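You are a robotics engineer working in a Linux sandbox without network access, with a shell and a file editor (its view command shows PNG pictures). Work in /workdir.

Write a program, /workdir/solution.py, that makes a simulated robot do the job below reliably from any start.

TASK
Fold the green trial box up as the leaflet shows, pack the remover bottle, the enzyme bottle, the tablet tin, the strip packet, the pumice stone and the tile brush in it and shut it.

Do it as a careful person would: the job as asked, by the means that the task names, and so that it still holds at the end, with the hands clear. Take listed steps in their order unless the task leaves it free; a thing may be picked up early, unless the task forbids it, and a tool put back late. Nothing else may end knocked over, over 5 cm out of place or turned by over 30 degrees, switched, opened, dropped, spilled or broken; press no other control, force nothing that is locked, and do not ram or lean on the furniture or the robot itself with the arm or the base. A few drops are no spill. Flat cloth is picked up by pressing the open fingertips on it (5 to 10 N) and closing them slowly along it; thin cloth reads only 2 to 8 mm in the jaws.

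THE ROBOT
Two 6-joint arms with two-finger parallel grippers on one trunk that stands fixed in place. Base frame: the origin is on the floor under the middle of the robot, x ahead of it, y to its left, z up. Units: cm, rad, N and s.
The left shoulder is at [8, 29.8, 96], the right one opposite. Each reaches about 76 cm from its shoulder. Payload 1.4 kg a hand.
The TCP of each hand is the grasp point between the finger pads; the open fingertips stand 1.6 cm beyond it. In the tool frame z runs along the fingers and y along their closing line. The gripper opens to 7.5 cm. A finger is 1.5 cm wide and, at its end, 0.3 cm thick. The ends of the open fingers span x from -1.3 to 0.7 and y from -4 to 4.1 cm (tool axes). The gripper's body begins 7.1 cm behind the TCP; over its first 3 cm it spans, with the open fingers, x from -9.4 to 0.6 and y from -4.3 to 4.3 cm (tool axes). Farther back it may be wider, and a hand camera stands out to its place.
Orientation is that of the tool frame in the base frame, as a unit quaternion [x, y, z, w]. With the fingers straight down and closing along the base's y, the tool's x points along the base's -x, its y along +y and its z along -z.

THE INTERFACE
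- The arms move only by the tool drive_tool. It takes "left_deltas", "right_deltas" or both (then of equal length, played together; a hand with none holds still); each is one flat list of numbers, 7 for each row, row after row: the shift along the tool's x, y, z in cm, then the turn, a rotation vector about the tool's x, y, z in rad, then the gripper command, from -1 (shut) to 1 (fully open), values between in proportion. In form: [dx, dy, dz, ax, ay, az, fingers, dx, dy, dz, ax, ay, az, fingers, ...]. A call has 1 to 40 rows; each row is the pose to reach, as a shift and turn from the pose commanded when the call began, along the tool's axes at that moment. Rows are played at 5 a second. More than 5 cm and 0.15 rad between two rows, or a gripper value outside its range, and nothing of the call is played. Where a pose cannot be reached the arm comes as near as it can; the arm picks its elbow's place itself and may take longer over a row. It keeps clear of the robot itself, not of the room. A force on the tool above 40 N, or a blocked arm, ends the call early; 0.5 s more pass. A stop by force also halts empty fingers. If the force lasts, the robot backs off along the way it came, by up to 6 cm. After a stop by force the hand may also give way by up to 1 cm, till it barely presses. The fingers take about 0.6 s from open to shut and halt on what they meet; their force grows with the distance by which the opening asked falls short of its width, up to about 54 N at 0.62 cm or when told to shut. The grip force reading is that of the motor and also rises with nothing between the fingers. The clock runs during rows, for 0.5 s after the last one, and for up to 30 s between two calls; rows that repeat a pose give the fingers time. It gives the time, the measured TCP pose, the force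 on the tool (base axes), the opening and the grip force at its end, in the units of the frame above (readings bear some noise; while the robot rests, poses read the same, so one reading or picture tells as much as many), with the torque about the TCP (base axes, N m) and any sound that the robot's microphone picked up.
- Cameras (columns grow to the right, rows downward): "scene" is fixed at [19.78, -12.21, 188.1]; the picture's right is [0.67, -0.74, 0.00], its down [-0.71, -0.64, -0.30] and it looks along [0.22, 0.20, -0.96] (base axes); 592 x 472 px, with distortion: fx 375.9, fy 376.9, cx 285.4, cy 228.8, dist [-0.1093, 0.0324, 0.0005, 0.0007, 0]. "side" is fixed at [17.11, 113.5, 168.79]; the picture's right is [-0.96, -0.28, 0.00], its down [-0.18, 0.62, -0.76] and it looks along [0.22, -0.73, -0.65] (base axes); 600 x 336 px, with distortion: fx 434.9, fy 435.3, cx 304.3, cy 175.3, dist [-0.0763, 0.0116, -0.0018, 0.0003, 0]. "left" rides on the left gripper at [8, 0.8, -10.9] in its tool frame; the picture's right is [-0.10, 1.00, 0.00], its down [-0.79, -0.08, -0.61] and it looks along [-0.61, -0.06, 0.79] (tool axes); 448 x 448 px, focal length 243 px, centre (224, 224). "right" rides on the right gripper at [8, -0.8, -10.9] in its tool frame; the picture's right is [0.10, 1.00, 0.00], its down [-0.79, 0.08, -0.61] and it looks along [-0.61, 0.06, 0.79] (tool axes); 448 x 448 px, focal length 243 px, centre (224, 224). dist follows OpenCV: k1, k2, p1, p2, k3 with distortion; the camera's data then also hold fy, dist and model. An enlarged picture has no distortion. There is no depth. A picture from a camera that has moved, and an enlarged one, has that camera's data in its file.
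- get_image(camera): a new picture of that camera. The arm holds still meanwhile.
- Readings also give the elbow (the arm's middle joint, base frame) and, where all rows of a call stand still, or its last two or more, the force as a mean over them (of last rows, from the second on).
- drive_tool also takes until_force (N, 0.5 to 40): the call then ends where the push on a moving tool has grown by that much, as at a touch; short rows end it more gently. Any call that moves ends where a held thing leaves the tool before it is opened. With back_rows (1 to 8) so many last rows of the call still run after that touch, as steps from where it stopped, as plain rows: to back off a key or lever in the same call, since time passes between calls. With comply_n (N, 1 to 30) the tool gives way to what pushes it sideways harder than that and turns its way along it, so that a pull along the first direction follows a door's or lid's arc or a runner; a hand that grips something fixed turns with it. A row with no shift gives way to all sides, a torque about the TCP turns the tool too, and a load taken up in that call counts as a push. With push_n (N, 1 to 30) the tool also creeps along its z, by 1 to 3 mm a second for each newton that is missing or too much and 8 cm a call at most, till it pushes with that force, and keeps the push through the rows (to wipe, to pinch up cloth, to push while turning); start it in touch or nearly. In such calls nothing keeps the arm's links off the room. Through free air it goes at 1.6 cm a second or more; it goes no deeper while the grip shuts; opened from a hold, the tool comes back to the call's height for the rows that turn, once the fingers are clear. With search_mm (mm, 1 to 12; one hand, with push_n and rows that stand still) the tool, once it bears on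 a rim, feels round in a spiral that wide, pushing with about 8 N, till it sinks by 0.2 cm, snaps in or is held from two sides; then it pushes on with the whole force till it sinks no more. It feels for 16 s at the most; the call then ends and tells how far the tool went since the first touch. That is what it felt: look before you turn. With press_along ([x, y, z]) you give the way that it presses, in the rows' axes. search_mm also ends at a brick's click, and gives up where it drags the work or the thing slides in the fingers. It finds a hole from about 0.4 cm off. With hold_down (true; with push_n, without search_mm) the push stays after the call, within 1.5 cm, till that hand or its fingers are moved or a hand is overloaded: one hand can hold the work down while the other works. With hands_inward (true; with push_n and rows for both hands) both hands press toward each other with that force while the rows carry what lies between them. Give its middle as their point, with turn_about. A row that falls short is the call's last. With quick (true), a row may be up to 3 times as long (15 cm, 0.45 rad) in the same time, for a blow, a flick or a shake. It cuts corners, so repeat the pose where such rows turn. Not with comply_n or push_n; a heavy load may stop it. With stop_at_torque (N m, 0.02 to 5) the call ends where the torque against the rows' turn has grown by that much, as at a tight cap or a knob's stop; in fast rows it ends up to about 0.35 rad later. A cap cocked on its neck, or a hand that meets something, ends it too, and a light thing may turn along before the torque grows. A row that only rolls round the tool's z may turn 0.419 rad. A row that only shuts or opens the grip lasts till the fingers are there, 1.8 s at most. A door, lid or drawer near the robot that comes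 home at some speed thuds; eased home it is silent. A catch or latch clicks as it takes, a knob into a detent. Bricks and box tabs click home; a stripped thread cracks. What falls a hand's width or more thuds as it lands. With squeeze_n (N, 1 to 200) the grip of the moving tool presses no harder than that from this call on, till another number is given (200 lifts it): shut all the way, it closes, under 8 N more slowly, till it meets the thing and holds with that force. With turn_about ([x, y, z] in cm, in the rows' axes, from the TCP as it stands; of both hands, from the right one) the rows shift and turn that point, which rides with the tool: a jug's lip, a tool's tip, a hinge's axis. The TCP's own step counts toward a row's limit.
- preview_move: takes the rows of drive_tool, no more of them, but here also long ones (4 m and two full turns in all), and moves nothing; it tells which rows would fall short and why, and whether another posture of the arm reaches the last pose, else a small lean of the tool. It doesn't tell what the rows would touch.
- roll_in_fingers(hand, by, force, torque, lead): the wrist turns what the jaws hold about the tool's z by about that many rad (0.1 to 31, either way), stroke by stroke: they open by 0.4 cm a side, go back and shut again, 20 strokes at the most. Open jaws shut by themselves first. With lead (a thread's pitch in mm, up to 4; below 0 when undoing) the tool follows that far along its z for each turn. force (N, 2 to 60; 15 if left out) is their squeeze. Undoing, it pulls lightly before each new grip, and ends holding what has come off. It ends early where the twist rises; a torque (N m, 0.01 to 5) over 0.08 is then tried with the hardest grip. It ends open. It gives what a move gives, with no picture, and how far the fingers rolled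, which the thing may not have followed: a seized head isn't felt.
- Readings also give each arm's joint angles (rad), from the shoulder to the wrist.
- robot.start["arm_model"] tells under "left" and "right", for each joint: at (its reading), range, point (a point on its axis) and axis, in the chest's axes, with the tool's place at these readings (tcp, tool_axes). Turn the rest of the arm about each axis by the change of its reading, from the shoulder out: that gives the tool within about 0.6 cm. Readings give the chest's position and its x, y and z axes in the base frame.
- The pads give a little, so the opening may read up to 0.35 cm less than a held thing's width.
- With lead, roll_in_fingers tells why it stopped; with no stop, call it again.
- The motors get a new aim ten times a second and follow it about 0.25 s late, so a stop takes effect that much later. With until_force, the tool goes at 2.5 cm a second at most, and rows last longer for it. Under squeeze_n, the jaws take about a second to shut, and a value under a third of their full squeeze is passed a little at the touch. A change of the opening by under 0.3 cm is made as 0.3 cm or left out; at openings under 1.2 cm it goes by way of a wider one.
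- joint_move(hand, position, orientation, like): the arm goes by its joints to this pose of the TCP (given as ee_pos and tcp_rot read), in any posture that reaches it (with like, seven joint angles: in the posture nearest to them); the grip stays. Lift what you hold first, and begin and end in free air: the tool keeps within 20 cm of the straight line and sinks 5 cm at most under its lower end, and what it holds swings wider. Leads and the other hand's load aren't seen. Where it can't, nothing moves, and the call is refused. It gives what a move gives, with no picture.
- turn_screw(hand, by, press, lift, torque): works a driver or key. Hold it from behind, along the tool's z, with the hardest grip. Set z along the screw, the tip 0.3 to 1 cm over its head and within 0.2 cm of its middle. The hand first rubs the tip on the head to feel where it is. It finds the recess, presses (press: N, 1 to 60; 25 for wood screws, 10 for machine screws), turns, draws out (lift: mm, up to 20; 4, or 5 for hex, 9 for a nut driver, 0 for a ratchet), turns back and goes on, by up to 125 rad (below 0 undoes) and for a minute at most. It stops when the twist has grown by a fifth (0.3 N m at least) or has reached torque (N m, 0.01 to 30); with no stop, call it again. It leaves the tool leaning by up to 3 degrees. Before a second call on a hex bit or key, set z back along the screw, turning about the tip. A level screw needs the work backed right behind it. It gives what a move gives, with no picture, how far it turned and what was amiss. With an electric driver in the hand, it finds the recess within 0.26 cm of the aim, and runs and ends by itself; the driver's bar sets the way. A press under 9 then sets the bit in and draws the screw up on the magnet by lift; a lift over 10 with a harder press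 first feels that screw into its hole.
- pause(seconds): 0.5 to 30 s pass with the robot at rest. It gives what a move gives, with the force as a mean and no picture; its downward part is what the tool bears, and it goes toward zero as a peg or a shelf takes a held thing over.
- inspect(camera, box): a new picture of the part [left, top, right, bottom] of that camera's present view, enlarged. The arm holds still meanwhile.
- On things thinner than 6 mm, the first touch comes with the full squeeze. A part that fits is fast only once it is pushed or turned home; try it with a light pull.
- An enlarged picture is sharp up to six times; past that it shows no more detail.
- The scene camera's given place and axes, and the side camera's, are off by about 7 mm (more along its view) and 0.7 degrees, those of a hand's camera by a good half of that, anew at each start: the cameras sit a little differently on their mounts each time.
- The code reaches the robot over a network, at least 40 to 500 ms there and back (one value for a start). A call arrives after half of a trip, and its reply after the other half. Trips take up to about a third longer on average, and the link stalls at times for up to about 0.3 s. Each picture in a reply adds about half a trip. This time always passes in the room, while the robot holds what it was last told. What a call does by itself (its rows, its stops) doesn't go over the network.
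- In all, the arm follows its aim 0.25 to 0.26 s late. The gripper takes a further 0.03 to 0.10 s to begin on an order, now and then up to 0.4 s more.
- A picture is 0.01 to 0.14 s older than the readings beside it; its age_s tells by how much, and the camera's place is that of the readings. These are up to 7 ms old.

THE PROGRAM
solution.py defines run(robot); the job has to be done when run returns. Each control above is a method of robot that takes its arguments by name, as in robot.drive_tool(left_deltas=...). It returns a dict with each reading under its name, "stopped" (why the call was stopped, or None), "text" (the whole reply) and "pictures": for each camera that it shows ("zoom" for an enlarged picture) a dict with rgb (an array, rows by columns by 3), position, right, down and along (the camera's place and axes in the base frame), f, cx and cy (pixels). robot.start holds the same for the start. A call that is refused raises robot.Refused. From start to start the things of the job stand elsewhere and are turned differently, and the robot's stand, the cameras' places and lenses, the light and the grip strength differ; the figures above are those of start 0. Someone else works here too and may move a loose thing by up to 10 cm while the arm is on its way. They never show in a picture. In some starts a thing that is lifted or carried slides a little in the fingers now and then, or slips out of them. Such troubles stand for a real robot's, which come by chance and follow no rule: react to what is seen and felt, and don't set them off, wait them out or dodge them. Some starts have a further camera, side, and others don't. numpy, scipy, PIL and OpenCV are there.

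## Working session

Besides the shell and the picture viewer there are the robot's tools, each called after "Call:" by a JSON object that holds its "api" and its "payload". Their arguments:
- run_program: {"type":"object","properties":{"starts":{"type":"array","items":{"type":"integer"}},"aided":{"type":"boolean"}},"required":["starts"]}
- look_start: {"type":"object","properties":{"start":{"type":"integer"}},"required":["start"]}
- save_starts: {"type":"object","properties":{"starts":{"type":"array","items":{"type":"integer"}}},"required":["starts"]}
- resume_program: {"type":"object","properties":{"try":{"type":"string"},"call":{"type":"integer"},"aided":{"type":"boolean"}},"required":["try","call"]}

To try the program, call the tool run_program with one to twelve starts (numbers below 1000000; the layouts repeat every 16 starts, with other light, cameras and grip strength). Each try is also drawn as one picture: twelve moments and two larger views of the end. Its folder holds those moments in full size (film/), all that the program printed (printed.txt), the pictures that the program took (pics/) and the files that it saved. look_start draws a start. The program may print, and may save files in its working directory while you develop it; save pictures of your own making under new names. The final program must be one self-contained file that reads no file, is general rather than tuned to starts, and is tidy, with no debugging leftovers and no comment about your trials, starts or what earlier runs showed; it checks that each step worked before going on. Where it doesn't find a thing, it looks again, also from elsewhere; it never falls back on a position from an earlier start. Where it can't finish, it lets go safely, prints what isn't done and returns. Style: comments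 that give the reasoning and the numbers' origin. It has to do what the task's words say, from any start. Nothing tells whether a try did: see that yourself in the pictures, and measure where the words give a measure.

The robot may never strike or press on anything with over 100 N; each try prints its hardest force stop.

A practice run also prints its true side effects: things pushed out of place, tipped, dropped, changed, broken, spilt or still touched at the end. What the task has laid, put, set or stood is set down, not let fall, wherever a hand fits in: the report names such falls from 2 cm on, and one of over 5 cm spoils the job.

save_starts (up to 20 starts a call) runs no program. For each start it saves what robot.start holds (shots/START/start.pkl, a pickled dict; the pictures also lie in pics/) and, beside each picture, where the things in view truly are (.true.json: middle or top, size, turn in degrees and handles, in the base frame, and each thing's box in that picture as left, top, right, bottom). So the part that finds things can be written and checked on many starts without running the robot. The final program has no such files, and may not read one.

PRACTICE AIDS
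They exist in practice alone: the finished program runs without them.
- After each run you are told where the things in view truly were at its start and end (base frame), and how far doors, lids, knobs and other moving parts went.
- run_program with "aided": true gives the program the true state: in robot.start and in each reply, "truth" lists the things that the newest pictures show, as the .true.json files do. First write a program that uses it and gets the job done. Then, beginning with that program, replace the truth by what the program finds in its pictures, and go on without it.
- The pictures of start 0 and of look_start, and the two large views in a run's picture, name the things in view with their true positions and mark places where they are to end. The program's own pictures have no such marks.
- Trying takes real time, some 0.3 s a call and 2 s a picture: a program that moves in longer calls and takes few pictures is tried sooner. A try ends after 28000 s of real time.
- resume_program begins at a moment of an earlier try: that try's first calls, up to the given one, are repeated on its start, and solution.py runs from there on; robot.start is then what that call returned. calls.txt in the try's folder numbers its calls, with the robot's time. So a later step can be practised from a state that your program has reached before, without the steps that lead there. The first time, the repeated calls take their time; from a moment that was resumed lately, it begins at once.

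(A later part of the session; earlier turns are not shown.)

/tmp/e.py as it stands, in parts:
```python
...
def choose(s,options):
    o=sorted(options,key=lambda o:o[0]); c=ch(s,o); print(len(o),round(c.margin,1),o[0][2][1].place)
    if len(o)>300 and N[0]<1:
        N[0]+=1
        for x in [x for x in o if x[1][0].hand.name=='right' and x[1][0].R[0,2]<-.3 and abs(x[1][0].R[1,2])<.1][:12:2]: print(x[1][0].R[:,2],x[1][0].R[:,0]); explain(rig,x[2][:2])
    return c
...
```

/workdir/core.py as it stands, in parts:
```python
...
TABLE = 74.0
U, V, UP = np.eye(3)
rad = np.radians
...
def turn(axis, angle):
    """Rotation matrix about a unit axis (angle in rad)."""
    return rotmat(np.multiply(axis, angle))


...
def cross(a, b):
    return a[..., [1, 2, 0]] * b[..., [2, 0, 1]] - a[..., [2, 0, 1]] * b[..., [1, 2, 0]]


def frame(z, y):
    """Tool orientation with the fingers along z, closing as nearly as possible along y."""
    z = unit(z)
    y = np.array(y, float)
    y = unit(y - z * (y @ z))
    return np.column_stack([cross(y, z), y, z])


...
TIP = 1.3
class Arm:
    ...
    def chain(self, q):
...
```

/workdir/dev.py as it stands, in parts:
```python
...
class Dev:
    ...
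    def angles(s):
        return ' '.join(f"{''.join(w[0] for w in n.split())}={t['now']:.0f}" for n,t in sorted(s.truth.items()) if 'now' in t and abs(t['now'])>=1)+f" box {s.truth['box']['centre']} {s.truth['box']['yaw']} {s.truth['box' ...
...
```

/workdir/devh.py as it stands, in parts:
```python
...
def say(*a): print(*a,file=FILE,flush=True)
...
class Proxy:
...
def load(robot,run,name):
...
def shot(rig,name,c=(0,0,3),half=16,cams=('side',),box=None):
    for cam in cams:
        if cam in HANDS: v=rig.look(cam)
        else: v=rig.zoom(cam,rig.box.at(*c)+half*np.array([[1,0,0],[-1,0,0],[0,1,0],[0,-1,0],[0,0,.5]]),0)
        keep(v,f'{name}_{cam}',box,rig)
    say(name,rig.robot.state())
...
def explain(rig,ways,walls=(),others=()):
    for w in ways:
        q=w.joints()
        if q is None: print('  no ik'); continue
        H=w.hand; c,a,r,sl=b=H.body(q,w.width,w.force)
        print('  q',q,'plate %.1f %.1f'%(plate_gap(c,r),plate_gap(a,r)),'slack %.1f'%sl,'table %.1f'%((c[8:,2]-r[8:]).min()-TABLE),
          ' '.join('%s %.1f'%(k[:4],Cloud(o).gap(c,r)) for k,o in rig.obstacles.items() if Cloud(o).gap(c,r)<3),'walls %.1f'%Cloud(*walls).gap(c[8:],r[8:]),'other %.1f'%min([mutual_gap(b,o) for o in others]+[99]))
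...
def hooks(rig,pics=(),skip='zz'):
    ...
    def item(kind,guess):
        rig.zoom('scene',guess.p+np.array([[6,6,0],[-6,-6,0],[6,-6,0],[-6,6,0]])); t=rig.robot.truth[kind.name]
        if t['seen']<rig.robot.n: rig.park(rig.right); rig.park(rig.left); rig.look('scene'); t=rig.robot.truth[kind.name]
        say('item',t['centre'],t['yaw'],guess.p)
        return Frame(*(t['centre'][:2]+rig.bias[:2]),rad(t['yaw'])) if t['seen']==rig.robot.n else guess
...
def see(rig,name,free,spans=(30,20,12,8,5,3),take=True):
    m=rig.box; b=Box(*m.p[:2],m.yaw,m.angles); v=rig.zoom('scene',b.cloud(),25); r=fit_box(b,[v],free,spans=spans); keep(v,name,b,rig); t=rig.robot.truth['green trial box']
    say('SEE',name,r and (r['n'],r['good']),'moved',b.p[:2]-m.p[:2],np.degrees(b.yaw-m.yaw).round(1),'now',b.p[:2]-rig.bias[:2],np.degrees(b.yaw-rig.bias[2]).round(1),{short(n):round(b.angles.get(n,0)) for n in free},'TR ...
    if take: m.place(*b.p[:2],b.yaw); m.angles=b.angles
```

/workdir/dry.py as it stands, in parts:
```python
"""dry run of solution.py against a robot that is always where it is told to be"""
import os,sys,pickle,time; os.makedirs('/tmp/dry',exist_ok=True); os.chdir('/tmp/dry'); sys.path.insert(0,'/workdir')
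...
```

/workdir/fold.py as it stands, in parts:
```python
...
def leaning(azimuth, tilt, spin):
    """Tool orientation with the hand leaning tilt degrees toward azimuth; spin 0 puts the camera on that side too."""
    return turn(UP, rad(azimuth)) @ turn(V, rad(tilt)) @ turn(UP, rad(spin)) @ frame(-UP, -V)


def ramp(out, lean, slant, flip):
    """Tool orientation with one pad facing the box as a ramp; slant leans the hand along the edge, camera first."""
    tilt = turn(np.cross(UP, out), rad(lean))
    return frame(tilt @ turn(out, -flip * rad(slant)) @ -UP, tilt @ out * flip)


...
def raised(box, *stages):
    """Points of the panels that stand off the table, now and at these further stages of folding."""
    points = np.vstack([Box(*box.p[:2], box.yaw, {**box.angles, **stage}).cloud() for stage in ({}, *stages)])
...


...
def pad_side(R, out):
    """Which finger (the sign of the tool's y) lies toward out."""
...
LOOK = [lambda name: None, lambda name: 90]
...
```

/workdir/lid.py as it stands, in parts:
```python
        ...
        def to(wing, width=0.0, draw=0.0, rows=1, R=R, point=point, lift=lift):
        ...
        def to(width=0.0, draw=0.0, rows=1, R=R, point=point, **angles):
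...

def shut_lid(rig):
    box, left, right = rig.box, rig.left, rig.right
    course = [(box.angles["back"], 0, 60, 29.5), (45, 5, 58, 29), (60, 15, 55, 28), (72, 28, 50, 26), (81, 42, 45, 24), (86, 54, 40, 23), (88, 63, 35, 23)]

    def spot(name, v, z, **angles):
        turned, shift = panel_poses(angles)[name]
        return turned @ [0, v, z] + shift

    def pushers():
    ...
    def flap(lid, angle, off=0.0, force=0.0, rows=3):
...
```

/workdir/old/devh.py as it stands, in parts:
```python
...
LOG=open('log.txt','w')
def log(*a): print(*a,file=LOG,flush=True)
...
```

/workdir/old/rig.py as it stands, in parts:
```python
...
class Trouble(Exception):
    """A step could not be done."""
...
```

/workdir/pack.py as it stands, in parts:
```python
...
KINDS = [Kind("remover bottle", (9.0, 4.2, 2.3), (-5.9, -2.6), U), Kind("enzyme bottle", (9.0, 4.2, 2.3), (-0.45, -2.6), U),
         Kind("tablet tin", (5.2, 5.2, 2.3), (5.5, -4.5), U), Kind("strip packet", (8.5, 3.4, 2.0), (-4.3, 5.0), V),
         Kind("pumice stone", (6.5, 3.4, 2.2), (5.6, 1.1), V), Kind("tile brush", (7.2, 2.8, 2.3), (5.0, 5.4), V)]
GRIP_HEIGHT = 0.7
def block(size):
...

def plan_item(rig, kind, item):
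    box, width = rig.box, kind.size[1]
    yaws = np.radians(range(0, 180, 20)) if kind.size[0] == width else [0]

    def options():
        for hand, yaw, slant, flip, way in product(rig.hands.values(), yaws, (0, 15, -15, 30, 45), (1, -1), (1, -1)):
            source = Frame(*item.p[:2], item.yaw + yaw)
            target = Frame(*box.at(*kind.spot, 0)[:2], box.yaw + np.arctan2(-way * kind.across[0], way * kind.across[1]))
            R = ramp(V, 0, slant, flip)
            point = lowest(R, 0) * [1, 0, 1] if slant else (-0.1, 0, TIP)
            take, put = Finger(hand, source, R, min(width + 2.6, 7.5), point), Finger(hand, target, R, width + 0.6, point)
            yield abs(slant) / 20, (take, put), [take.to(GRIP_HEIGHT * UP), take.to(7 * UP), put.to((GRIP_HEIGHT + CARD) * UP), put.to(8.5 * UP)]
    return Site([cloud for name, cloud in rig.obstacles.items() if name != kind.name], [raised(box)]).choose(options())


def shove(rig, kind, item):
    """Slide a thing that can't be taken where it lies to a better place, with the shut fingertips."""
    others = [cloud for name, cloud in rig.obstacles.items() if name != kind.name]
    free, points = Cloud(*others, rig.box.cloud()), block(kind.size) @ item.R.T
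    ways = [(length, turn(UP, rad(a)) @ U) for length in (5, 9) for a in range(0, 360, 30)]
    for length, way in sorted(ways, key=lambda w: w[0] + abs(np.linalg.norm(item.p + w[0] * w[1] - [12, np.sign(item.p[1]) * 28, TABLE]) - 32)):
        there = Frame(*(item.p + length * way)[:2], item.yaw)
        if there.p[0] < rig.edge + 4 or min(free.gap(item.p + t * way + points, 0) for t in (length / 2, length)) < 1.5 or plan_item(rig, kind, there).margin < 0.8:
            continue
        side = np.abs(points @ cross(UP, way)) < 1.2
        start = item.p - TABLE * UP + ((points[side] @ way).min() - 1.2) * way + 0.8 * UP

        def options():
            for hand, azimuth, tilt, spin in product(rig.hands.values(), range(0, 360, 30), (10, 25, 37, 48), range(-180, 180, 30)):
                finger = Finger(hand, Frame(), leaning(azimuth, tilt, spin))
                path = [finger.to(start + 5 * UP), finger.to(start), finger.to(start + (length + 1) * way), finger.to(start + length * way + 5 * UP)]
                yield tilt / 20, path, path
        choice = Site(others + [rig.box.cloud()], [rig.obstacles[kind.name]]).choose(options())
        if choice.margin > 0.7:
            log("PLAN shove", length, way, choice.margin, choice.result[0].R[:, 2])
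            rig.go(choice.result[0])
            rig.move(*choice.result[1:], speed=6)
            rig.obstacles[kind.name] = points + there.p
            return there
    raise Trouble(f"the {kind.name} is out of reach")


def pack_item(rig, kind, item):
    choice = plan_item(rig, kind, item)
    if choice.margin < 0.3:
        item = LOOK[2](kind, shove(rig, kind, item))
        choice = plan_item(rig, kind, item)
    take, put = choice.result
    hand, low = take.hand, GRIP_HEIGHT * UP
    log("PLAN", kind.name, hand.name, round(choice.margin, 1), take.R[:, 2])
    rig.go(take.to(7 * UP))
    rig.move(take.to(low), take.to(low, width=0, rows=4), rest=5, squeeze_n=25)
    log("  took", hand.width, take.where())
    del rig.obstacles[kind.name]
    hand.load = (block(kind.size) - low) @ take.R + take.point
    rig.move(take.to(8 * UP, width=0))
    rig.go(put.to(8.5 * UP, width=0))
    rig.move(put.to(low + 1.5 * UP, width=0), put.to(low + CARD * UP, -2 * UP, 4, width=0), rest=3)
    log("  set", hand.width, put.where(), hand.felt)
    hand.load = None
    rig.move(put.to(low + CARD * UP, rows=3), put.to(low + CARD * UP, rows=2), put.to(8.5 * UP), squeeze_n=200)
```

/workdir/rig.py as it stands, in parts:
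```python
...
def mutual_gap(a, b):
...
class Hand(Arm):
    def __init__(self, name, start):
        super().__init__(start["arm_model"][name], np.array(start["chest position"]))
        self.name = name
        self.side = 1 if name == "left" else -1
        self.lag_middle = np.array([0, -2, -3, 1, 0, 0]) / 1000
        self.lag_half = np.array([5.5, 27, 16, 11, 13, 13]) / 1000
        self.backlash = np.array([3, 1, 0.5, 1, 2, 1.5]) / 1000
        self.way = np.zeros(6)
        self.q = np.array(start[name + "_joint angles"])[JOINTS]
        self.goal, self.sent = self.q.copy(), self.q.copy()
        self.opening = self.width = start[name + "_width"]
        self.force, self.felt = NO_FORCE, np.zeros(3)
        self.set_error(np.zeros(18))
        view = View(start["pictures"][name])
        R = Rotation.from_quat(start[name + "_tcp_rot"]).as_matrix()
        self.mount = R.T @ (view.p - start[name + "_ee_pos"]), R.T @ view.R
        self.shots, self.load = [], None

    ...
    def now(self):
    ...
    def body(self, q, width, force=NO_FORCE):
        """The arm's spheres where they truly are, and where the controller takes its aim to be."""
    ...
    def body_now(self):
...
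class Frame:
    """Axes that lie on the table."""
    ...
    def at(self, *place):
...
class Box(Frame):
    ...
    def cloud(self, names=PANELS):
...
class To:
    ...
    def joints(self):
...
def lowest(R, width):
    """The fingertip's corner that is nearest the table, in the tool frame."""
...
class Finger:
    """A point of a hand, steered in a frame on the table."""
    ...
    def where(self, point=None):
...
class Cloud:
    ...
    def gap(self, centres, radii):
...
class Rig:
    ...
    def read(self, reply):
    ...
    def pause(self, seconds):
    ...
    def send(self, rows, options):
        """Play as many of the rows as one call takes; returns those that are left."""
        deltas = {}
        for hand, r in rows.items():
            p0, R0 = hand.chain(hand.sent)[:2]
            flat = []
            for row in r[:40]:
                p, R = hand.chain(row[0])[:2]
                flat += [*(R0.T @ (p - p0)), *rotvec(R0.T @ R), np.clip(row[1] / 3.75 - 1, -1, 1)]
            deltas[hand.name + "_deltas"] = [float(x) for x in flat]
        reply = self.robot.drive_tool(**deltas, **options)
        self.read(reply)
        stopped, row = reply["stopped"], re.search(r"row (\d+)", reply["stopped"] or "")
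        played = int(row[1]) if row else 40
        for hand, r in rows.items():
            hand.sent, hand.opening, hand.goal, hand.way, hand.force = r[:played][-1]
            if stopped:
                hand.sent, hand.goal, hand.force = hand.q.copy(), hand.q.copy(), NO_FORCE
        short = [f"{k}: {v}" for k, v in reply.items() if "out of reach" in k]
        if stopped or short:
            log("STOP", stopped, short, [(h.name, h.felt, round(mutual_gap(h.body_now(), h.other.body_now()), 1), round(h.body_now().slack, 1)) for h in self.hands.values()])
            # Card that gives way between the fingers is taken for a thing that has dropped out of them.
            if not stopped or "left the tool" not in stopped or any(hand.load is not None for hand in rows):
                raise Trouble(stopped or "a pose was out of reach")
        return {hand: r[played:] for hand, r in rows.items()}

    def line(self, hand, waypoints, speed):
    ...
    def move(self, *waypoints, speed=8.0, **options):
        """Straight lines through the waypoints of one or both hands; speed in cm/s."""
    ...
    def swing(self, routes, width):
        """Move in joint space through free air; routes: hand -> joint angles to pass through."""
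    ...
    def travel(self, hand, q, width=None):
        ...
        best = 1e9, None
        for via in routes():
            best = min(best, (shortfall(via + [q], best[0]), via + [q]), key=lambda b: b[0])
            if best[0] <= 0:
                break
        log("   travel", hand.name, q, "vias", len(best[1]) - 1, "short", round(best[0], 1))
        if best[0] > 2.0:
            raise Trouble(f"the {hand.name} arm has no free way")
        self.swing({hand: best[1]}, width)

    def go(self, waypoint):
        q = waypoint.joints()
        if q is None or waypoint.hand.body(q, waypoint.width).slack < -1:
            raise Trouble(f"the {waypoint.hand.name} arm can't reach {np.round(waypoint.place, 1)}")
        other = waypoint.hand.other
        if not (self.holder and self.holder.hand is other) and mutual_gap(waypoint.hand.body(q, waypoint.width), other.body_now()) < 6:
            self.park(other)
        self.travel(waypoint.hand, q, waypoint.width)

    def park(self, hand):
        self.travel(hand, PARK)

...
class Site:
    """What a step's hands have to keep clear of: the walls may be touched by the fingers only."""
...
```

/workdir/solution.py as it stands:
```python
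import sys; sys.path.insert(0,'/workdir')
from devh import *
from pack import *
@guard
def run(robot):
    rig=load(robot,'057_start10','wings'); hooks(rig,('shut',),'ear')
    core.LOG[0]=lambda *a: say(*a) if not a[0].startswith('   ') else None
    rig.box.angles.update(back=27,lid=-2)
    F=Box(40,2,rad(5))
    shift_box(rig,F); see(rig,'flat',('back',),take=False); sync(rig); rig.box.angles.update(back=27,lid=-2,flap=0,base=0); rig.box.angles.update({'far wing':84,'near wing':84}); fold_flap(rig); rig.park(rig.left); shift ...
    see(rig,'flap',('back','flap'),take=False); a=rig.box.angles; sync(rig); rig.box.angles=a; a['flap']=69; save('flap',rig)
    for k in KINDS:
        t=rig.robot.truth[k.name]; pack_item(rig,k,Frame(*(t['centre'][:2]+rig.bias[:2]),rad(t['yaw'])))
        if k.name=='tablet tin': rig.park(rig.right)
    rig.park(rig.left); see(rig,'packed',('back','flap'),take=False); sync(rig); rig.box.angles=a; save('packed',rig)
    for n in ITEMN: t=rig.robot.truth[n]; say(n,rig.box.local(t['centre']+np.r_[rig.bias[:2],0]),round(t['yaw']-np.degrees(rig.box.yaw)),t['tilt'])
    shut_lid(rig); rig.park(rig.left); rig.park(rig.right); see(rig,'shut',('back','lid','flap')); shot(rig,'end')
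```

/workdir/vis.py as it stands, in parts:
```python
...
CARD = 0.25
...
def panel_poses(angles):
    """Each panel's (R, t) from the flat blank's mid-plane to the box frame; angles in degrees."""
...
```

```bash
cd /workdir && cat > /tmp/it2.py <<'E'
import sys,os; sys.path.insert(0,'/workdir'); os.chdir('/tmp/dry')
from devh import *
from pack import *
rig=load(None,'058_start10','flap')
k=KINDS[0]; item=Frame(20.6,-25.1,rad(98))
print(rig.edge, rig.right.points[0], rig.right.limits, rig.right.error, rig.bias)
others=[c for n,c in rig.obstacles.items() if n!=k.name]
points=block(k.size)@item.R.T
for a in (0,30,60,90,-30,-60,-90):
    way=turn(UP,rad(a))@U
    side = np.abs(points @ cross(UP, way)) < 1.2
    start = item.p - TABLE * UP + ((points[side] @ way).min() - 1.2) * way + 0.8 * UP
    def options():
        for hand, azimuth, tilt, spin in product(rig.hands.values(), range(0, 360, 30), (10, 25, 37, 48), range(-180, 180, 30)):
            finger = Finger(hand, Frame(), leaning(azimuth, tilt, spin))
            path = [finger.to(start + 3 * UP), finger.to(start), finger.to(start + 6 * way)]
            yield tilt / 200, (path,hand.name,azimuth,tilt,spin), path
    c=Site(others+[rig.box.cloud()],[rig.obstacles[k.name]]).choose(options())
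    there=Frame(*(item.p+5*way)[:2],item.yaw)
    print(a,start,c.margin,c.result and c.result[1:],'then',plan_item(rig,k,there).margin, Cloud(*others,rig.box.cloud()).gap(there.p+points,0))
    if c.result: explain(rig,c.result[0],[rig.obstacles[k.name]])
E
python3 /tmp/it2.py
```

```text
17 [  6.01 -30.    91.93] [[-2.58  3.02]
 [-1.54  2.06]
 [ 0.03  3.05]
 [-1.54  1.54]
 [ 0.03  3.11]
 [-2.06  2.06]] [-0.01  0.03  0.    0.01 -0.    0.01  0.01 -0.02 -0.    0.95  0.26 -0.52  0.1   0.06 -0.08 -0.01  0.    0.  ] [ 0.57  0.28 -0.01]
0 [ 17.2 -25.1   0.8] -0.1606629278331727 ('right', 0, 48, -90) then 1.1296580634447715 0.9270110011244639
  q [ 0.34  0.62  2.22  1.09  1.33 -1.35] plate 1.4 0.7 slack -0.2 table 3.3 remo 1.6 walls 2.6 other 99.0
  q [ 0.34  0.73  2.21  0.99  1.33 -1.35] plate 1.5 0.8 slack -0.1 table 0.3 remo -0.5 enzy 3.0 walls 1.5 other 99.0
  q [ 0.28  0.85  1.93  1.17  1.38 -1.4 ] plate 7.5 6.8 slack 5.9 table 0.3 remo -0.1 enzy 0.4 walls 5.1 other 99.0
30 [ 17.29 -27.01   0.8 ] -0.0664682630892387 ('right', 0, 48, -90) then 0.6409501359730035 3.066407537609345
  q [ 0.27  0.62  2.24  1.09  1.38 -1.4 ] plate 1.4 0.8 slack -0.1 table 3.3 remo 1.7 enzy 2.7 walls 2.5 other 99.0
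  q [ 0.27  0.73  2.23  0.99  1.38 -1.4 ] plate 1.6 0.9 slack -0.0 table 0.3 remo -0.6 enzy 1.6 walls 1.3 other 99.0
  q [ 0.32  0.84  1.95  1.15  1.34 -1.37] plate 6.8 6.0 slack 5.1 table 0.3 remo -0.6 enzy 1.2 walls 4.7 other 99.0
60 [ 17.58 -30.33   0.8 ] -0.4047956980101216 ('right', 0, 25, -180) then -1.0281446380043313 5.653923572020217
  q [-0.02  0.34  2.46  0.77  1.59 -0.03] plate 1.1 0.5 slack -0.4 table 5.5 remo 2.4 walls 5.2 other 99.0
  q [-0.02  0.46  2.47  0.63  1.59 -0.03] plate 1.9 1.7 slack 0.8 table 2.5 remo 0.2 enzy 0.2 walls 2.3 other 99.0
  q [0.19 0.53 2.32 0.7  1.5  0.16] plate 3.6 3.6 slack 2.7 table 2.5 remo -0.5 enzy 0.2 walls 3.7 other 99.0
90 [ 20.6  -30.93   0.8 ] 0.6033180988540278 ('right', 0, 10, -180) then -99 7.948047711452517
  q [-0.05  0.13  2.55  0.61  1.59 -0.07] plate 3.7 3.2 slack 2.3 table 8.0 remo 1.8 walls 7.0 other 99.0
  q [-0.05  0.26  2.58  0.45  1.59 -0.07] plate 1.4 1.6 slack 0.7 table 5.0 remo 0.3 enzy 2.4 walls 4.2 other 99.0
  q [0.24 0.28 2.56 0.45 1.54 0.22] plate 1.4 1.5 slack 0.6 table 5.0 remo -0.5 enzy 2.8 walls 4.1 other 99.0
-30 [ 16.69 -22.84   0.8 ] -0.9209973469801881 ('right', 0, 25, -180) then 0.5171839897241548 0.31911322209051024
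  q [0.33 0.34 2.45 0.75 1.44 0.29] plate 0.6 -0.0 slack -0.9 table 5.5 remo 2.4 walls 4.6 other 99.0
  q [0.33 0.46 2.47 0.61 1.44 0.29] plate 1.3 0.8 slack -0.1 table 2.5 remo 0.2 enzy 1.4 walls 2.1 other 99.0
  q [0.16 0.56 2.27 0.73 1.52 0.13] plate 4.5 4.4 slack 3.5 table 2.5 remo -0.3 enzy 0.2 walls 4.1 other 99.0
-60 [ 17.52 -19.77   0.8 ] 0.017157818454442197 ('right', 0, 48, -90) then -1.0496958691184766 0.28997719071787564
  q [ 0.53  0.66  2.11  1.12  1.19 -1.22] plate 1.6 0.9 slack 0.0 table 3.3 remo 1.4 walls 3.4 other 99.0
  q [ 0.53  0.77  2.11  1.02  1.19 -1.22] plate 1.9 1.0 slack 0.1 table 0.3 remo -0.4 walls 2.1 other 99.0
  q [ 0.31  0.79  2.06  1.09  1.35 -1.37] plate 4.9 4.1 slack 3.2 table 0.3 remo -0.5 enzy 0.6 walls 3.1 other 99.0
-90 [ 20.6  -19.27   0.8 ] 1.399632872234605 ('right', 0, 37, -90) then -99 1.6249698136138837
  q [ 0.58  0.57  2.09  1.03  1.24 -1.11] plate 3.6 3.2 slack 2.3 table 5.0 remo 2.2 walls 6.7 other 99.0
  q [ 0.58  0.66  2.1   0.93  1.24 -1.11] plate 3.2 2.3 slack 1.4 table 2.0 remo 1.2 walls 4.1 other 99.0
  q [ 0.38  0.62  2.22  0.9   1.35 -1.28] plate 3.2 2.4 slack 1.5 table 2.0 remo -0.5 enzy 2.2 walls 3.5 other 99.0
```

```bash
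cd /workdir && python3 - <<'E'
s=open('pack.py').read()
a=s.index('def plan_item'); b=s.index('def shove')
s=s[:a]+'''class Grasp:
    """A way to take a thing by its long sides and to set it down in the box. Taken with a lean, it rolls square to the pads."""

    def __init__(self, hand, kind, source, target, slant, flip, lean, offset):
        self.hand, self.width, self.lean = hand, kind.size[1], lean
        self.square, R = ramp(V, 0, slant, flip), ramp(V, lean, slant, flip)
        point = lowest(self.square, 0) * [1, 0, 1] if slant else (-0.1, 0, TIP)
        self.taker, self.putter = Finger(hand, source, R, 0.0, point), Finger(hand, target, self.square, 0.0, point)
        self.spot = np.array([offset, 0, self.height(0.6)])

    def height(self, play):
        return max(GRIP_HEIGHT, 0.35 + np.sin(rad(abs(self.lean))) * (self.width + play + 0.6) / 2)

    def take(self, above=0.0, play=None, rows=1):
        width = 0.0 if play is None else min(self.width + play, 7.5)
        return self.taker.to((self.spot[0], 0, self.height(play or 0.6) + above), rows=rows, width=width)

    def put(self, above=0.0, play=None, force=(0, 0, 0), rows=1):
        return self.putter.to(self.spot + (above + CARD) * UP, force, rows, width=0.0 if play is None else self.width + play)


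def plan_item(rig, kind, item):
    box, round_ = rig.box, kind.size[0] == kind.size[1]

    def options():
        for hand, yaw, slant, flip, way, lean, offset in product(rig.hands.values(), np.radians(range(0, 180, 20)) if round_ else [0], (0, 15, -15, 30, 42),
                                                                 (1, -1), (1, -1), (0, 10, -10, 20, -20), (0,) if round_ else (0, 1.5, -1.5)):
            target = Frame(*box.at(*kind.spot, 0)[:2], box.yaw + np.arctan2(-way * kind.across[0], way * kind.across[1]))
            g = Grasp(hand, kind, Frame(*item.p[:2], item.yaw + yaw), target, slant, flip, lean, offset)
            yield abs(slant) / 30 + (lean / 12) ** 2 + abs(offset) / 2, g, [g.take(0, 2.4), g.take(), g.take(5, 2.4), g.put(0, 0.6), g.put(8, 0.6)]
    return Site([cloud for name, cloud in rig.obstacles.items() if name != kind.name], [raised(box)]).choose(options())


'''+s[b:]
a=s.index('def pack_item')
s=s[:a]+'''def pack_item(rig, kind, item):
    choice = plan_item(rig, kind, item)
    if choice.margin < -0.3:
        item = LOOK[2](kind, shove(rig, kind, item))
        choice = plan_item(rig, kind, item)
    g = choice.result
    hand = g.hand
    log("PLAN", kind.name, hand.name, round(choice.margin, 1), g.taker.R[:, 2], g.spot)
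    rig.go(g.take(5, 2.4))
    LOOK[0]("item", hand.name)
    rig.move(g.take(0, 2.4), g.take(0, 0.6, 3), g.take(rows=2), rest=5, squeeze_n=25)
    log("  took", hand.width, g.taker.where(), hand.felt)
    del rig.obstacles[kind.name]
    hand.load = (block(kind.size) - g.spot) @ g.square + g.taker.point
    rig.move(g.take(6))
    rig.go(g.put(8))
    LOOK[0]("item", hand.name)
    rig.move(g.put(1.5), g.put(-0.2, None, -2 * UP, 4), rest=3)
    log("  set", hand.width, g.putter.where(), hand.felt)
    hand.load = None
    rig.move(g.put(0, 0.6, rows=3), g.put(0, 0.6, rows=2), g.put(8, 0.6), squeeze_n=200)
'''
s=s.replace("if choice.margin > 0.7:","if choice.margin > -0.3:")
open('pack.py','w').write(s)
s=open('rig.py').read()
s=s.replace('''            if not stopped or "left the tool" not in stopped or any(hand.load is not None for hand in rows):
                raise Trouble(stopped or "a pose was out of reach")
''','''            if stopped and ("left the tool" not in stopped or any(hand.load is not None for hand in rows)):
                raise Trouble(stopped)
            for hand in rows:
                hand.astray |= any(line.startswith(hand.name) for line in short)
            if any(float(cm) > 1.5 for line in short for cm in re.findall(r"short by ([\\d.]+) cm", line)):
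                raise Trouble("a pose was out of reach")
''')
s=s.replace("self.shots, self.load = [], None","self.shots, self.load, self.astray = [], None, False")
s=s.replace('''        self.swing({hand: best[1]}, width)
''','''        self.swing({hand: best[1]}, width)
        if hand.astray and hand.body_now().slack > 1:
            self.realign(hand)

    def realign(self, hand):
        """Rows count from the commanded pose, which a stop leaves unknown: a joint move sets it anew."""
        p, R = hand.chain(hand.sent)[:2]
        log("realign before", 1000 * (hand.q - hand.goal))
        self.read(self.robot.joint_move(hand=hand.name, position=p.tolist(), orientation=Rotation.from_matrix(R).as_quat().tolist(),
                                        like=np.insert(hand.sent, 2, 0).tolist()))
        log("realign after", 1000 * (hand.q - hand.goal))
        hand.astray = False
''')
open('rig.py','w').write(s)
s=open('solution.py').read()
s=s.replace("hooks(rig,('shut',),'ear')","hooks(rig,('shut','item'),'ear')")
open('solution.py','w').write(s)
E
python3 dry.py 10
```

```text
PLAN flap 4.239631720985297 32
PLAN remover bottle right 0.1 [ 0.5   0.3  -0.81] [0.   0.   1.27]
PLAN enzyme bottle right 1.5 [ 0.  0. -1.] [0.  0.  0.7]
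PLAN tablet tin right 1.5 [-0.26  0.   -0.97] [0.  0.  0.7]
PLAN strip packet left 2.2 [ 0.  0. -1.] [0.  0.  0.7]
PLAN pumice stone left 2.6 [ 0.26  0.   -0.97] [0.  0.  0.7]
PLAN tile brush left 0.7 [ 0.  0. -1.] [0.  0.  0.7]
PLAN shut 3.8475482467076008 2.734633753801032 4.840307026064548 [-0.    0.67  0.74] [-1.  0.  0.]
 dry 6 s
```

Call:
{"api": "resume_program", "payload": {"try": "057_start10", "call": 241, "aided": true}}

```text
start 10: the program ran to its end; ended at 910 s after 107 calls; force stops 0; side effects: none; picture: runs/059_start10/film.png
truly, at the start (base frame, cm): green trial box middle [35.3, -3.2, 74.1], turned -3.0 degrees; remover bottle middle [20.6, -25.1, 75.1], turned 98.0 degrees; green trial box inside top [35.3, -3.0, 74.3], turned -3.0 degrees; enzyme bottle middle [29.5, -32.4, 75.1], turned 48.0 degrees; tablet tin middle [58.4, -28.1, 75.1], turned 80.0 degrees; strip packet middle [35.9, 50.6, 75.0], turned 174.0 degrees; pumice stone middle [30.2, 43.3, 75.1], turned 57.0 degrees; tile brush middle [49.2, 33.8, 75.1], turned 117.0 degrees; green trial box front wall middle [34.6, -15.0, 74.1], turned to -0.0 degrees (shut 90.0, open 0.0); green trial box wall top middle [34.4, -18.0, 74.1], turned to -0.0 degrees (shut 90.0, open 0.0); green trial box left front ear middle [21.8, -14.1, 74.1], turned to -0.0 degrees (shut 90.0, open 0.0); green trial box inner wall middle [34.3, -20.9, 74.1], turned to -0.0 degrees (shut 90.0, open 0.0); green trial box left side middle [22.5, -2.4, 74.1], turned to 0.0 degrees (shut 90.0, open 0.0); green trial box right front ear middle [47.4, -15.6, 74.1], turned to -0.0 degrees (shut 90.0, open 0.0); green trial box right side middle [48.1, -3.9, 74.1], turned to 0.0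 degrees (shut 90.0, open 0.0); green trial box back wall middle [36.0, 8.6, 74.1], turned to -0.0 degrees (shut 90.0, open 0.0)
truly, at the end (base frame, cm): green trial box middle [40.7, -1.4, 74.1], turned 9.0 degrees; remover bottle middle [34.9, -5.2, 75.4], turned 98.0 degrees; green trial box inside top [40.7, -1.2, 74.3], turned 9.0 degrees; enzyme bottle middle [40.5, -4.0, 75.4], turned 99.0 degrees; tablet tin middle [46.5, -5.2, 75.4], turned -122.0 degrees; strip packet middle [36.0, 3.5, 75.3], turned -171.0 degrees; pumice stone middle [46.4, 0.7, 75.4], turned 12.0 degrees; tile brush middle [44.2, 4.9, 75.4], turned 8.0 degrees; green trial box lid flap middle [38.2, 14.4, 95.8], turned to 69.6 degrees (shut 90.0, open 0.0); green trial box lid middle [38.3, 13.8, 86.2], turned to 28.6 degrees (shut 90.0, open 0.0); green trial box left lid wing middle [28.7, 10.3, 87.1], turned to 82.6 degrees (shut 90.0, open 0.0); green trial box right lid wing middle [48.4, 13.5, 87.1], turned to 83.8 degrees (shut 90.0, open 0.0)
truly, parts that move: green trial box front wall turns from 90 (shut) to 0 (open) degrees: -0 at the start, -0 to 90.5 on the way, 89.5 at the end; green trial box wall top turns from 90 (shut) to 0 (open) degrees: -0 at the start, -0 to 86.2 on the way, 85.1 at the end; green trial box left front ear turns from 90 (shut) to 0 (open) degrees: -0 at the start, -0 to 90.8 on the way, 89.6 at the end; green trial box inner wall turns from 90 (shut) to 0 (open) degrees: -0 at the start, -0 to 94.7 on the way, 94.1 at the end; green trial box left side turns from 90 (shut) to 0 (open) degrees: 0 at the start, 0 to 89 on the way, 89 at the end; green trial box right front ear turns from 90 (shut) to 0 (open) degrees: -0 at the start, -0 to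 -0 on the way, -0 at the end; green trial box right side turns from 90 (shut) to 0 (open) degrees: 0 at the start, 0 to 89.3 on the way, 89 at the end; green trial box back wall turns from 90 (shut) to 0 (open) degrees: -0 at the start, -0 to 90.2 on the way, 52.6 at the end
```

```bash
cd /workdir && cut -c1-260 runs/059_start10/log.txt; R=runs/059_start10; python3 mont.py v/a.png 4 0.6 $(ls -tr $R/shut*.png $R/end*.png); python3 mont.py v/b.png 4 0.6 $(ls -tr $R/item*.png)
```

```text
began 11:25:18
SEE flat (188, 113) moved [1.47 0.44] 1.4 now [40.38  2.22] 7.9 {'back': 28} TRUE [39.6, 2.0, 74.1] 6.0 0 {'back': 26.5}
PLAN flap 4.002161897006749 32
  pinched 0.19 [ 0.59  1.48 -0.34] far=89 front=90 inner=95 lid=-1 top=86
  bent 0.19 [-0.65  1.6   0.72] fwing=84 flap=124 front=90 inner=95 lid=2 top=86
  left far=89 flap=69 front=90 inner=95 lid=-1 top=86
SEE flap (179, 142) moved [1.55 0.35] 0.2 now [41.64 -1.24] 10.0 {'back': 19, 'flap': 72} TRUE [40.8, -1.4, 74.1] 9.0 0 {'back': None, 'flap': 69.3}
CHECKPOINT flap 260
PLAN remover bottle right 0.1 [ 0.5   0.3  -0.81] [0.   0.   1.27]
  took 4.45 [0.01 0.44 1.05] [ 0.12 -0.01  2.89]
  set 4.43 [-0.32  0.74  1.83] [-0.89 -2.69  9.94]
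PLAN enzyme bottle right 2.8 [ 0.  0. -1.] [0.  0.  0.7]
  took 4.16 [-0.33  0.21  0.43] [0.36 0.44 2.67]
  set 4.16 [-0.24  0.37  0.76] [-0.9   0.74  3.88]
PLAN tablet tin right 1.5 [-0.26  0.   -0.97] [0.  0.  0.7]
  took 5.06 [0.1  0.08 0.5 ] [-0.38  0.21  1.96]
  set 5.06 [ 0.34 -0.52  0.98] [-0.06 -0.94  6.91]
PLAN strip packet left 2.1 [ 0.  0. -1.] [0.  0.  0.7]
  took 3.28 [0.26 0.12 0.57] [-0.05  0.24  2.05]
  set 3.28 [ 0.33 -0.36  0.82] [-0.7   0.31  5.48]
PLAN pumice stone left 2.8 [ 0.26  0.   -0.97] [0.  0.  0.7]
  took 3.34 [-0.52  0.29  0.4 ] [-0.08 -0.31  1.64]
  set 3.34 [-0.41  0.5   0.71] [-0.87 -0.12  8.34]
PLAN tile brush left 0.8 [ 0.  0. -1.] [0.  0.  0.7]
  took 2.75 [0.09 0.12 0.35] [-0.11  0.18  1.66]
  set 2.75 [-0.18  0.12  0.62] [ 0.09 -0.74  5.99]
SEE packed (222, 145) moved [0.55 0.17] 1.6 now [41.35 -1.23] 10.6 {'back': 31, 'flap': 103} TRUE [40.7, -1.4, 74.1] 9.0 0 {'back': None, 'flap': 69.3}
CHECKPOINT packed 314
remover bottle [-6.39 -2.77  1.4 ] 89 0
enzyme bottle [-0.69 -2.53  1.4 ] 90 0
tablet tin [ 5.08 -4.51  1.4 ] -131 0
strip packet [-4.01  5.57  1.3 ] -180 0
pumice stone [5.95 1.22 1.4 ] 3 0
tile brush [4.31 5.72 1.4 ] -1 0
PLAN shut 3.8475055879715088 2.7346435719092144 4.8404011150602 [-0.    0.67  0.74] [-1.  0.  0.]
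  front [-0.58 -0.1  -0.76] [-1.4  -1.69 10.74]
  half fwing=84 flap=69 front=90 inner=94 lid=7 top=85
  down [-2.61  1.56  1.83] fwing=87 flap=69 front=90 inner=94 lid=56 top=85
  touch [ 0.   -0.66  1.88] back=90 fwing=87 flap=90 front=90 inner=94 lid=57 top=85
  backed [-0.17  9.83  3.73] back=90 flap=91 front=90 inner=94 lid=58 top=85
  folded [ 0.23 -0.24  0.76] back=87 front=90 inner=94 lid=34 top=85
  entered [-0.35 -6.88  5.91] [0.31 0.54 0.73] back=87 front=90 inner=94 lid=34 top=85
  free back=87 flap=70 front=90 inner=94 lid=34 top=85
  pressed [-0.91 -6.72  5.46] [-2.36 -1.42 10.23] back=87 front=90 inner=94 lid=34 top=85
SEE shut (113, 101) moved [0.85 0.14] 0.6 now [41.55 -1.26] 9.6 {'back': 91, 'lid': 90, 'flap': 90} TRUE [40.7, -1.4, 74.1] 9.0 0 {'back': None, 'lid': 28.6, 'flap': 69.6}
end [348] back=53? far=89? fBE=86? fFE=90? fwing=84 flap=70 front=90? inner=94? lid=29 near=89? nBE=86? nFE=90? nwing=83 top=85? box [40.7, -1.4, 74.1] 9.0 t0
took 506 s calls,real,robot: {'drive_tool': [61.0, 451.0, 250.0], 't': 910.0, 'inspect': [20.0, 21.0, 0.0], 'get_image': [26.0, 30.0, 0.0]}
```

View /workdir/v/a.png

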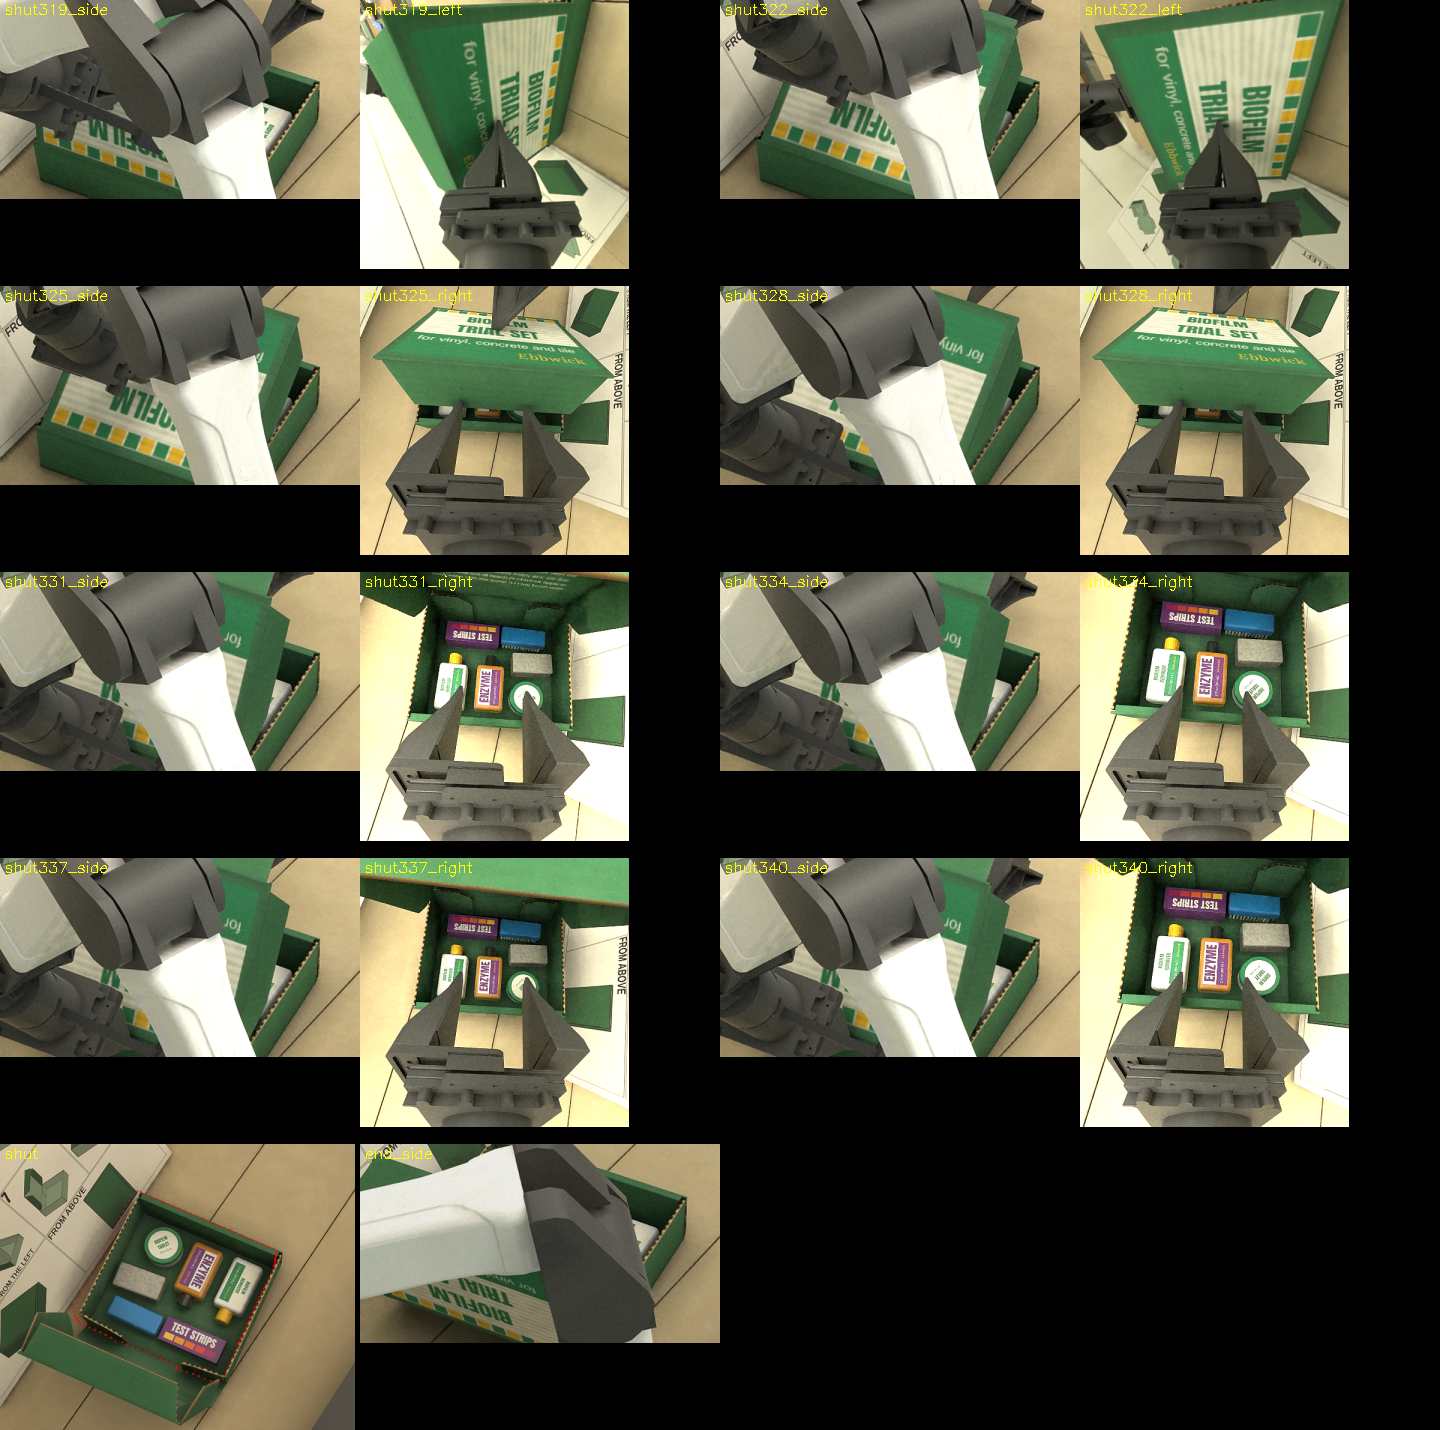

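```bash
cd /workdir
python3 - <<'E'
s=open('lid.py').read()
a=s.index('def shut_lid')
s=s[:a]+'''def outside(name, v, off=0.0, **angles):
    """A point on the outer face of the back wall, lid or flap."""
    turned, shift = panel_poses({"back": 90, **angles})[name]
    return turned @ [0, v, -CARD / 2 - off] + shift


def shut_lid(rig):
    box, left, right = rig.box, rig.left, rig.right
    course = [(box.angles["back"], 0, 29.5, 0), (45, 5, 29, 0.5), (60, 15, 28, 1), (72, 28, 26, 1.5), (81, 42, 24, 2), (87, 52, 23, 2.5), (90, 58, 22.5, 3)]

    def pushers():
        for lean, slant, flip in product((60, 50), (0, 15, 30), (1, -1)):
            finger = Finger(left, box, ramp(V, lean, slant, flip), 0.0, (-0.1, 0, TIP))

            def to(back, lid, v, force, off=0.0, draw=0.0, finger=finger):
                normal = panel_poses({"back": back, "lid": lid})["lid"][0] @ UP
                return finger.to(outside("lid", v + draw, 0.3 + off, back=back, lid=lid), force * normal, 4)
            yield slant / 30 + (60 - lean) / 20, (finger, to), [to(*course[0], 2.5, 6), to(*course[0], 2.5), *(to(*c) for c in course), finger.to((0, 9.6, 4.3), -6 * V)]
    site = Site(rig.obstacles.values())
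    choice = site.choose(pushers())
    back, push = choice.result

    def jaws():
        for slant, flip in product((0, 15, 30), (1, -1)):
            def to(lid, flap, force=(0, 0, 0), shift=(0, 0, 0), lean=None, width=None, rows=3, slant=slant, flip=flip):
                upper, lower = outside("lid", 31.74 - 2.7, lid=lid), outside("flap", 31.74 + 2.8, lid=lid, flap=flap)
                _, dv, dz = upper - lower
                width = width or np.hypot(dv, dz)
                R = ramp(-V, np.degrees(np.arctan2(dz, dv)) if lean is None else lean, slant, flip)
                return Finger(right, box, R, width, (-0.1, pad_side(R, V) * width / 2, TIP)).to(upper + shift, force, rows)
            yield slant / 30, to, [to(50, 70, lean=20, width=7.5), to(64, 70), to(66, 112, 5 * V), to(80, 110, 5 * V), to(90, 90, -8 * UP, lean=10, width=7.5)]
    other = left.body(push(*course[-1]).joints(), 0.0)
    choice2 = site.choose(jaws())
    vee = choice2.result
    front = Finger(right, box, frame((0, np.sin(rad(48)), -np.cos(rad(48))), U), 6.0, (-0.1, 0, TIP))
    log("PLAN shut", choice.margin, choice2.margin, [mutual_gap(other, right.body(vee(a, 70, lean=20, width=7.5).joints(), 7.5)) for a in (50, 64)], back.R[:, 0], vee(64, 70).R[:, 0])
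    rest = np.array([0, -8.0, 6.1])
    rig.go(front.to(rest + 4 * UP))
    rig.move(front.to(rest + 0.5 * UP), front.to(rest, -10 * UP, 5))
    rig.holder, front.spot = front, rest
    rig.go(push(*course[0], 2.5, 6))
    rig.move(push(*course[0], 2.5), *(push(*c) for c in course))
    log("  down", left.felt, back.where() - outside("lid", 22.5, 0.3, lid=58), LOOK[0]("shut"))
    rig.move(front.to(rest, rows=3), front.to(rest - 6 * V + 1.5 * UP))
    box.angles.update(back=90, lid=58)
    rig.holder, back.spot = back, back.where()
    rig.go(vee(46, 70, lean=20, width=7.5))

    def miss(w):
        p, R = right.now()
        return box.R.T @ (p + R @ w.point - w.place)
    w = vee(63, 70, -1.5 * UP, lean=20, width=7.5, rows=8)
    rig.move(w)
    log("  taken over", miss(w), right.felt, LOOK[0]("shut", "right"))
    stop = np.array([0, 9.6, 4.3])
    rig.move(back.to(back.where() + (0, 2, 1)), back.to((0, 11.5, 8)), back.to(stop + 1.5 * V), back.to(stop, -2 * V, 4))
    log("  backed", back.where() - stop, LOOK[0]("shut", "right"))
    extra = np.zeros(3)
    rig.move(vee(64, 60, -1.5 * UP), *(vee(64, f, (f - 60) / 52 * 5 * V - 1.5 * UP) for f in (80, 96, 112)), back.to(stop, -2 * V, 3), back.to(stop, -5 * V, 9))
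    for _ in range(3):
        shift = (back.where() - stop) * V
        e = miss(vee(64, 112, shift=shift))
        log("  folded", e, shift, right.felt, left.felt, LOOK[0]("shut", "right"))
        if np.abs(e[1:]).max() < 0.35:
            break
        extra -= e * (0, 1, 1)
        rig.move(vee(64, 112, 5 * V - 1.5 * UP, extra))
    w = vee(79, 112, 5 * V - 2.5 * UP, extra, rows=8)
    rig.move(w)
    log("  entered", miss(w) + extra, right.felt, LOOK[0]("shut", "right"))
    w = vee(80, 90, -3 * UP, lean=12, width=7.5, rows=8)
    rig.move(vee(80, 75, -3 * UP, rows=5), w, back.to(stop, -2 * V, 5))
    log("  free", miss(w), right.felt, LOOK[0]("shut", "right"))
    w = vee(90, 90, -8 * UP, lean=12, width=7.5, rows=10)
    rig.move(w, rest=10)
    log("  pressed", miss(w), right.felt, LOOK[0]("shut", "right"))
    rig.holder = None
    rig.move(vee(90, 90, lean=12, width=7.5), vee(90, 90, shift=6 * UP, lean=12, width=7.5, rows=8), back.to(stop, rows=2), back.to(stop + 3 * V + 2 * UP))
    log("  off", LOOK[0]("shut", "right"))
    box.angles.update(back=90, lid=90, flap=90)
'''
open('lid.py','w').write(s)
open('solution.py','w').write('''import sys; sys.path.insert(0,'/workdir')
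from devh import *
from pack import *
@guard
def run(robot):
    rig=load(robot,'059_start10','packed'); hooks(rig,('shut',),'ear')
    core.LOG[0]=lambda *a: say(*a) if not a[0].startswith('   ') else None
    shut_lid(rig); rig.left.astray=True; rig.park(rig.left); rig.park(rig.right); rig.pause(10); see(rig,'shut',('back','lid','flap')); shot(rig,'end',cams=('scene',))
''')
E
python3 dry.py 10
```

```text
PLAN shut 1.367251679589924 3.8714242228007407 [np.float64(5.368392762515876), np.float64(5.5044377153257225)] [-1.  0. -0.] [-0.99 -0.15  0.  ]
 dry 1 s
```

Call:
{"api": "resume_program", "payload": {"try": "059_start10", "call": 314, "aided": true}}

```text
start 10: the program ran to its end; ended at 935 s after 47 calls; force stops 0; side effects: none; picture: runs/060_start10/film.png
truly, at the start (base frame, cm): green trial box middle [35.3, -3.2, 74.1], turned -3.0 degrees; remover bottle middle [20.6, -25.1, 75.1], turned 98.0 degrees; green trial box inside top [35.3, -3.0, 74.3], turned -3.0 degrees; enzyme bottle middle [29.5, -32.4, 75.1], turned 48.0 degrees; tablet tin middle [58.4, -28.1, 75.1], turned 80.0 degrees; strip packet middle [35.9, 50.6, 75.0], turned 174.0 degrees; pumice stone middle [30.2, 43.3, 75.1], turned 57.0 degrees; tile brush middle [49.2, 33.8, 75.1], turned 117.0 degrees; green trial box front wall middle [34.6, -15.0, 74.1], turned to -0.0 degrees (shut 90.0, open 0.0); green trial box wall top middle [34.4, -18.0, 74.1], turned to -0.0 degrees (shut 90.0, open 0.0); green trial box left front ear middle [21.8, -14.1, 74.1], turned to -0.0 degrees (shut 90.0, open 0.0); green trial box inner wall middle [34.3, -20.9, 74.1], turned to -0.0 degrees (shut 90.0, open 0.0); green trial box left side middle [22.5,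 -2.4, 74.1], turned to 0.0 degrees (shut 90.0, open 0.0); green trial box right front ear middle [47.4, -15.6, 74.1], turned to -0.0 degrees (shut 90.0, open 0.0); green trial box right side middle [48.1, -3.9, 74.1], turned to 0.0 degrees (shut 90.0, open 0.0); green trial box back wall middle [36.0, 8.6, 74.1], turned to -0.0 degrees (shut 90.0, open 0.0)
truly, at the end (base frame, cm): green trial box middle [40.7, -1.5, 74.1], turned 9.0 degrees; remover bottle middle [34.8, -5.3, 75.4], turned 98.0 degrees; enzyme bottle middle [40.5, -4.1, 75.4], turned 99.0 degrees; strip packet middle [35.9, 3.4, 75.3], turned -171.0 degrees; pumice stone middle [46.2, 0.8, 75.4], turned 9.0 degrees
truly, parts that move: green trial box front wall turns from 90 (shut) to 0 (open) degrees: -0 at the start, -0 to 90.5 on the way, 89.5 at the end; green trial box wall top turns from 90 (shut) to 0 (open) degrees: -0 at the start, -0 to 86.2 on the way, 85.1 at the end; green trial box left front ear turns from 90 (shut) to 0 (open) degrees: -0 at the start, -0 to 90.8 on the way, 89.6 at the end; green trial box inner wall turns from 90 (shut) to 0 (open) degrees: -0 at the start, -0 to 94.7 on the way, 94.1 at the end; green trial box left side turns from 90 (shut) to 0 (open) degrees: 0 at the start, 0 to 89.5 on the way, 89.5 at the end; green trial box right front ear turns from 90 (shut) to 0 (open) degrees: -0 at the start, -0 to -0 on the way, -0 at the end; green trial box right side turns from 90 (shut) to 0 (open) degrees: 0 at the start, 0 to 89.3 on the way, 89.1 at the end; green trial box back wall turns from 90 (shut) to 0 (open) degrees: -0 at the start, -0 to 90.5 on the way, 90.4 at the end
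```

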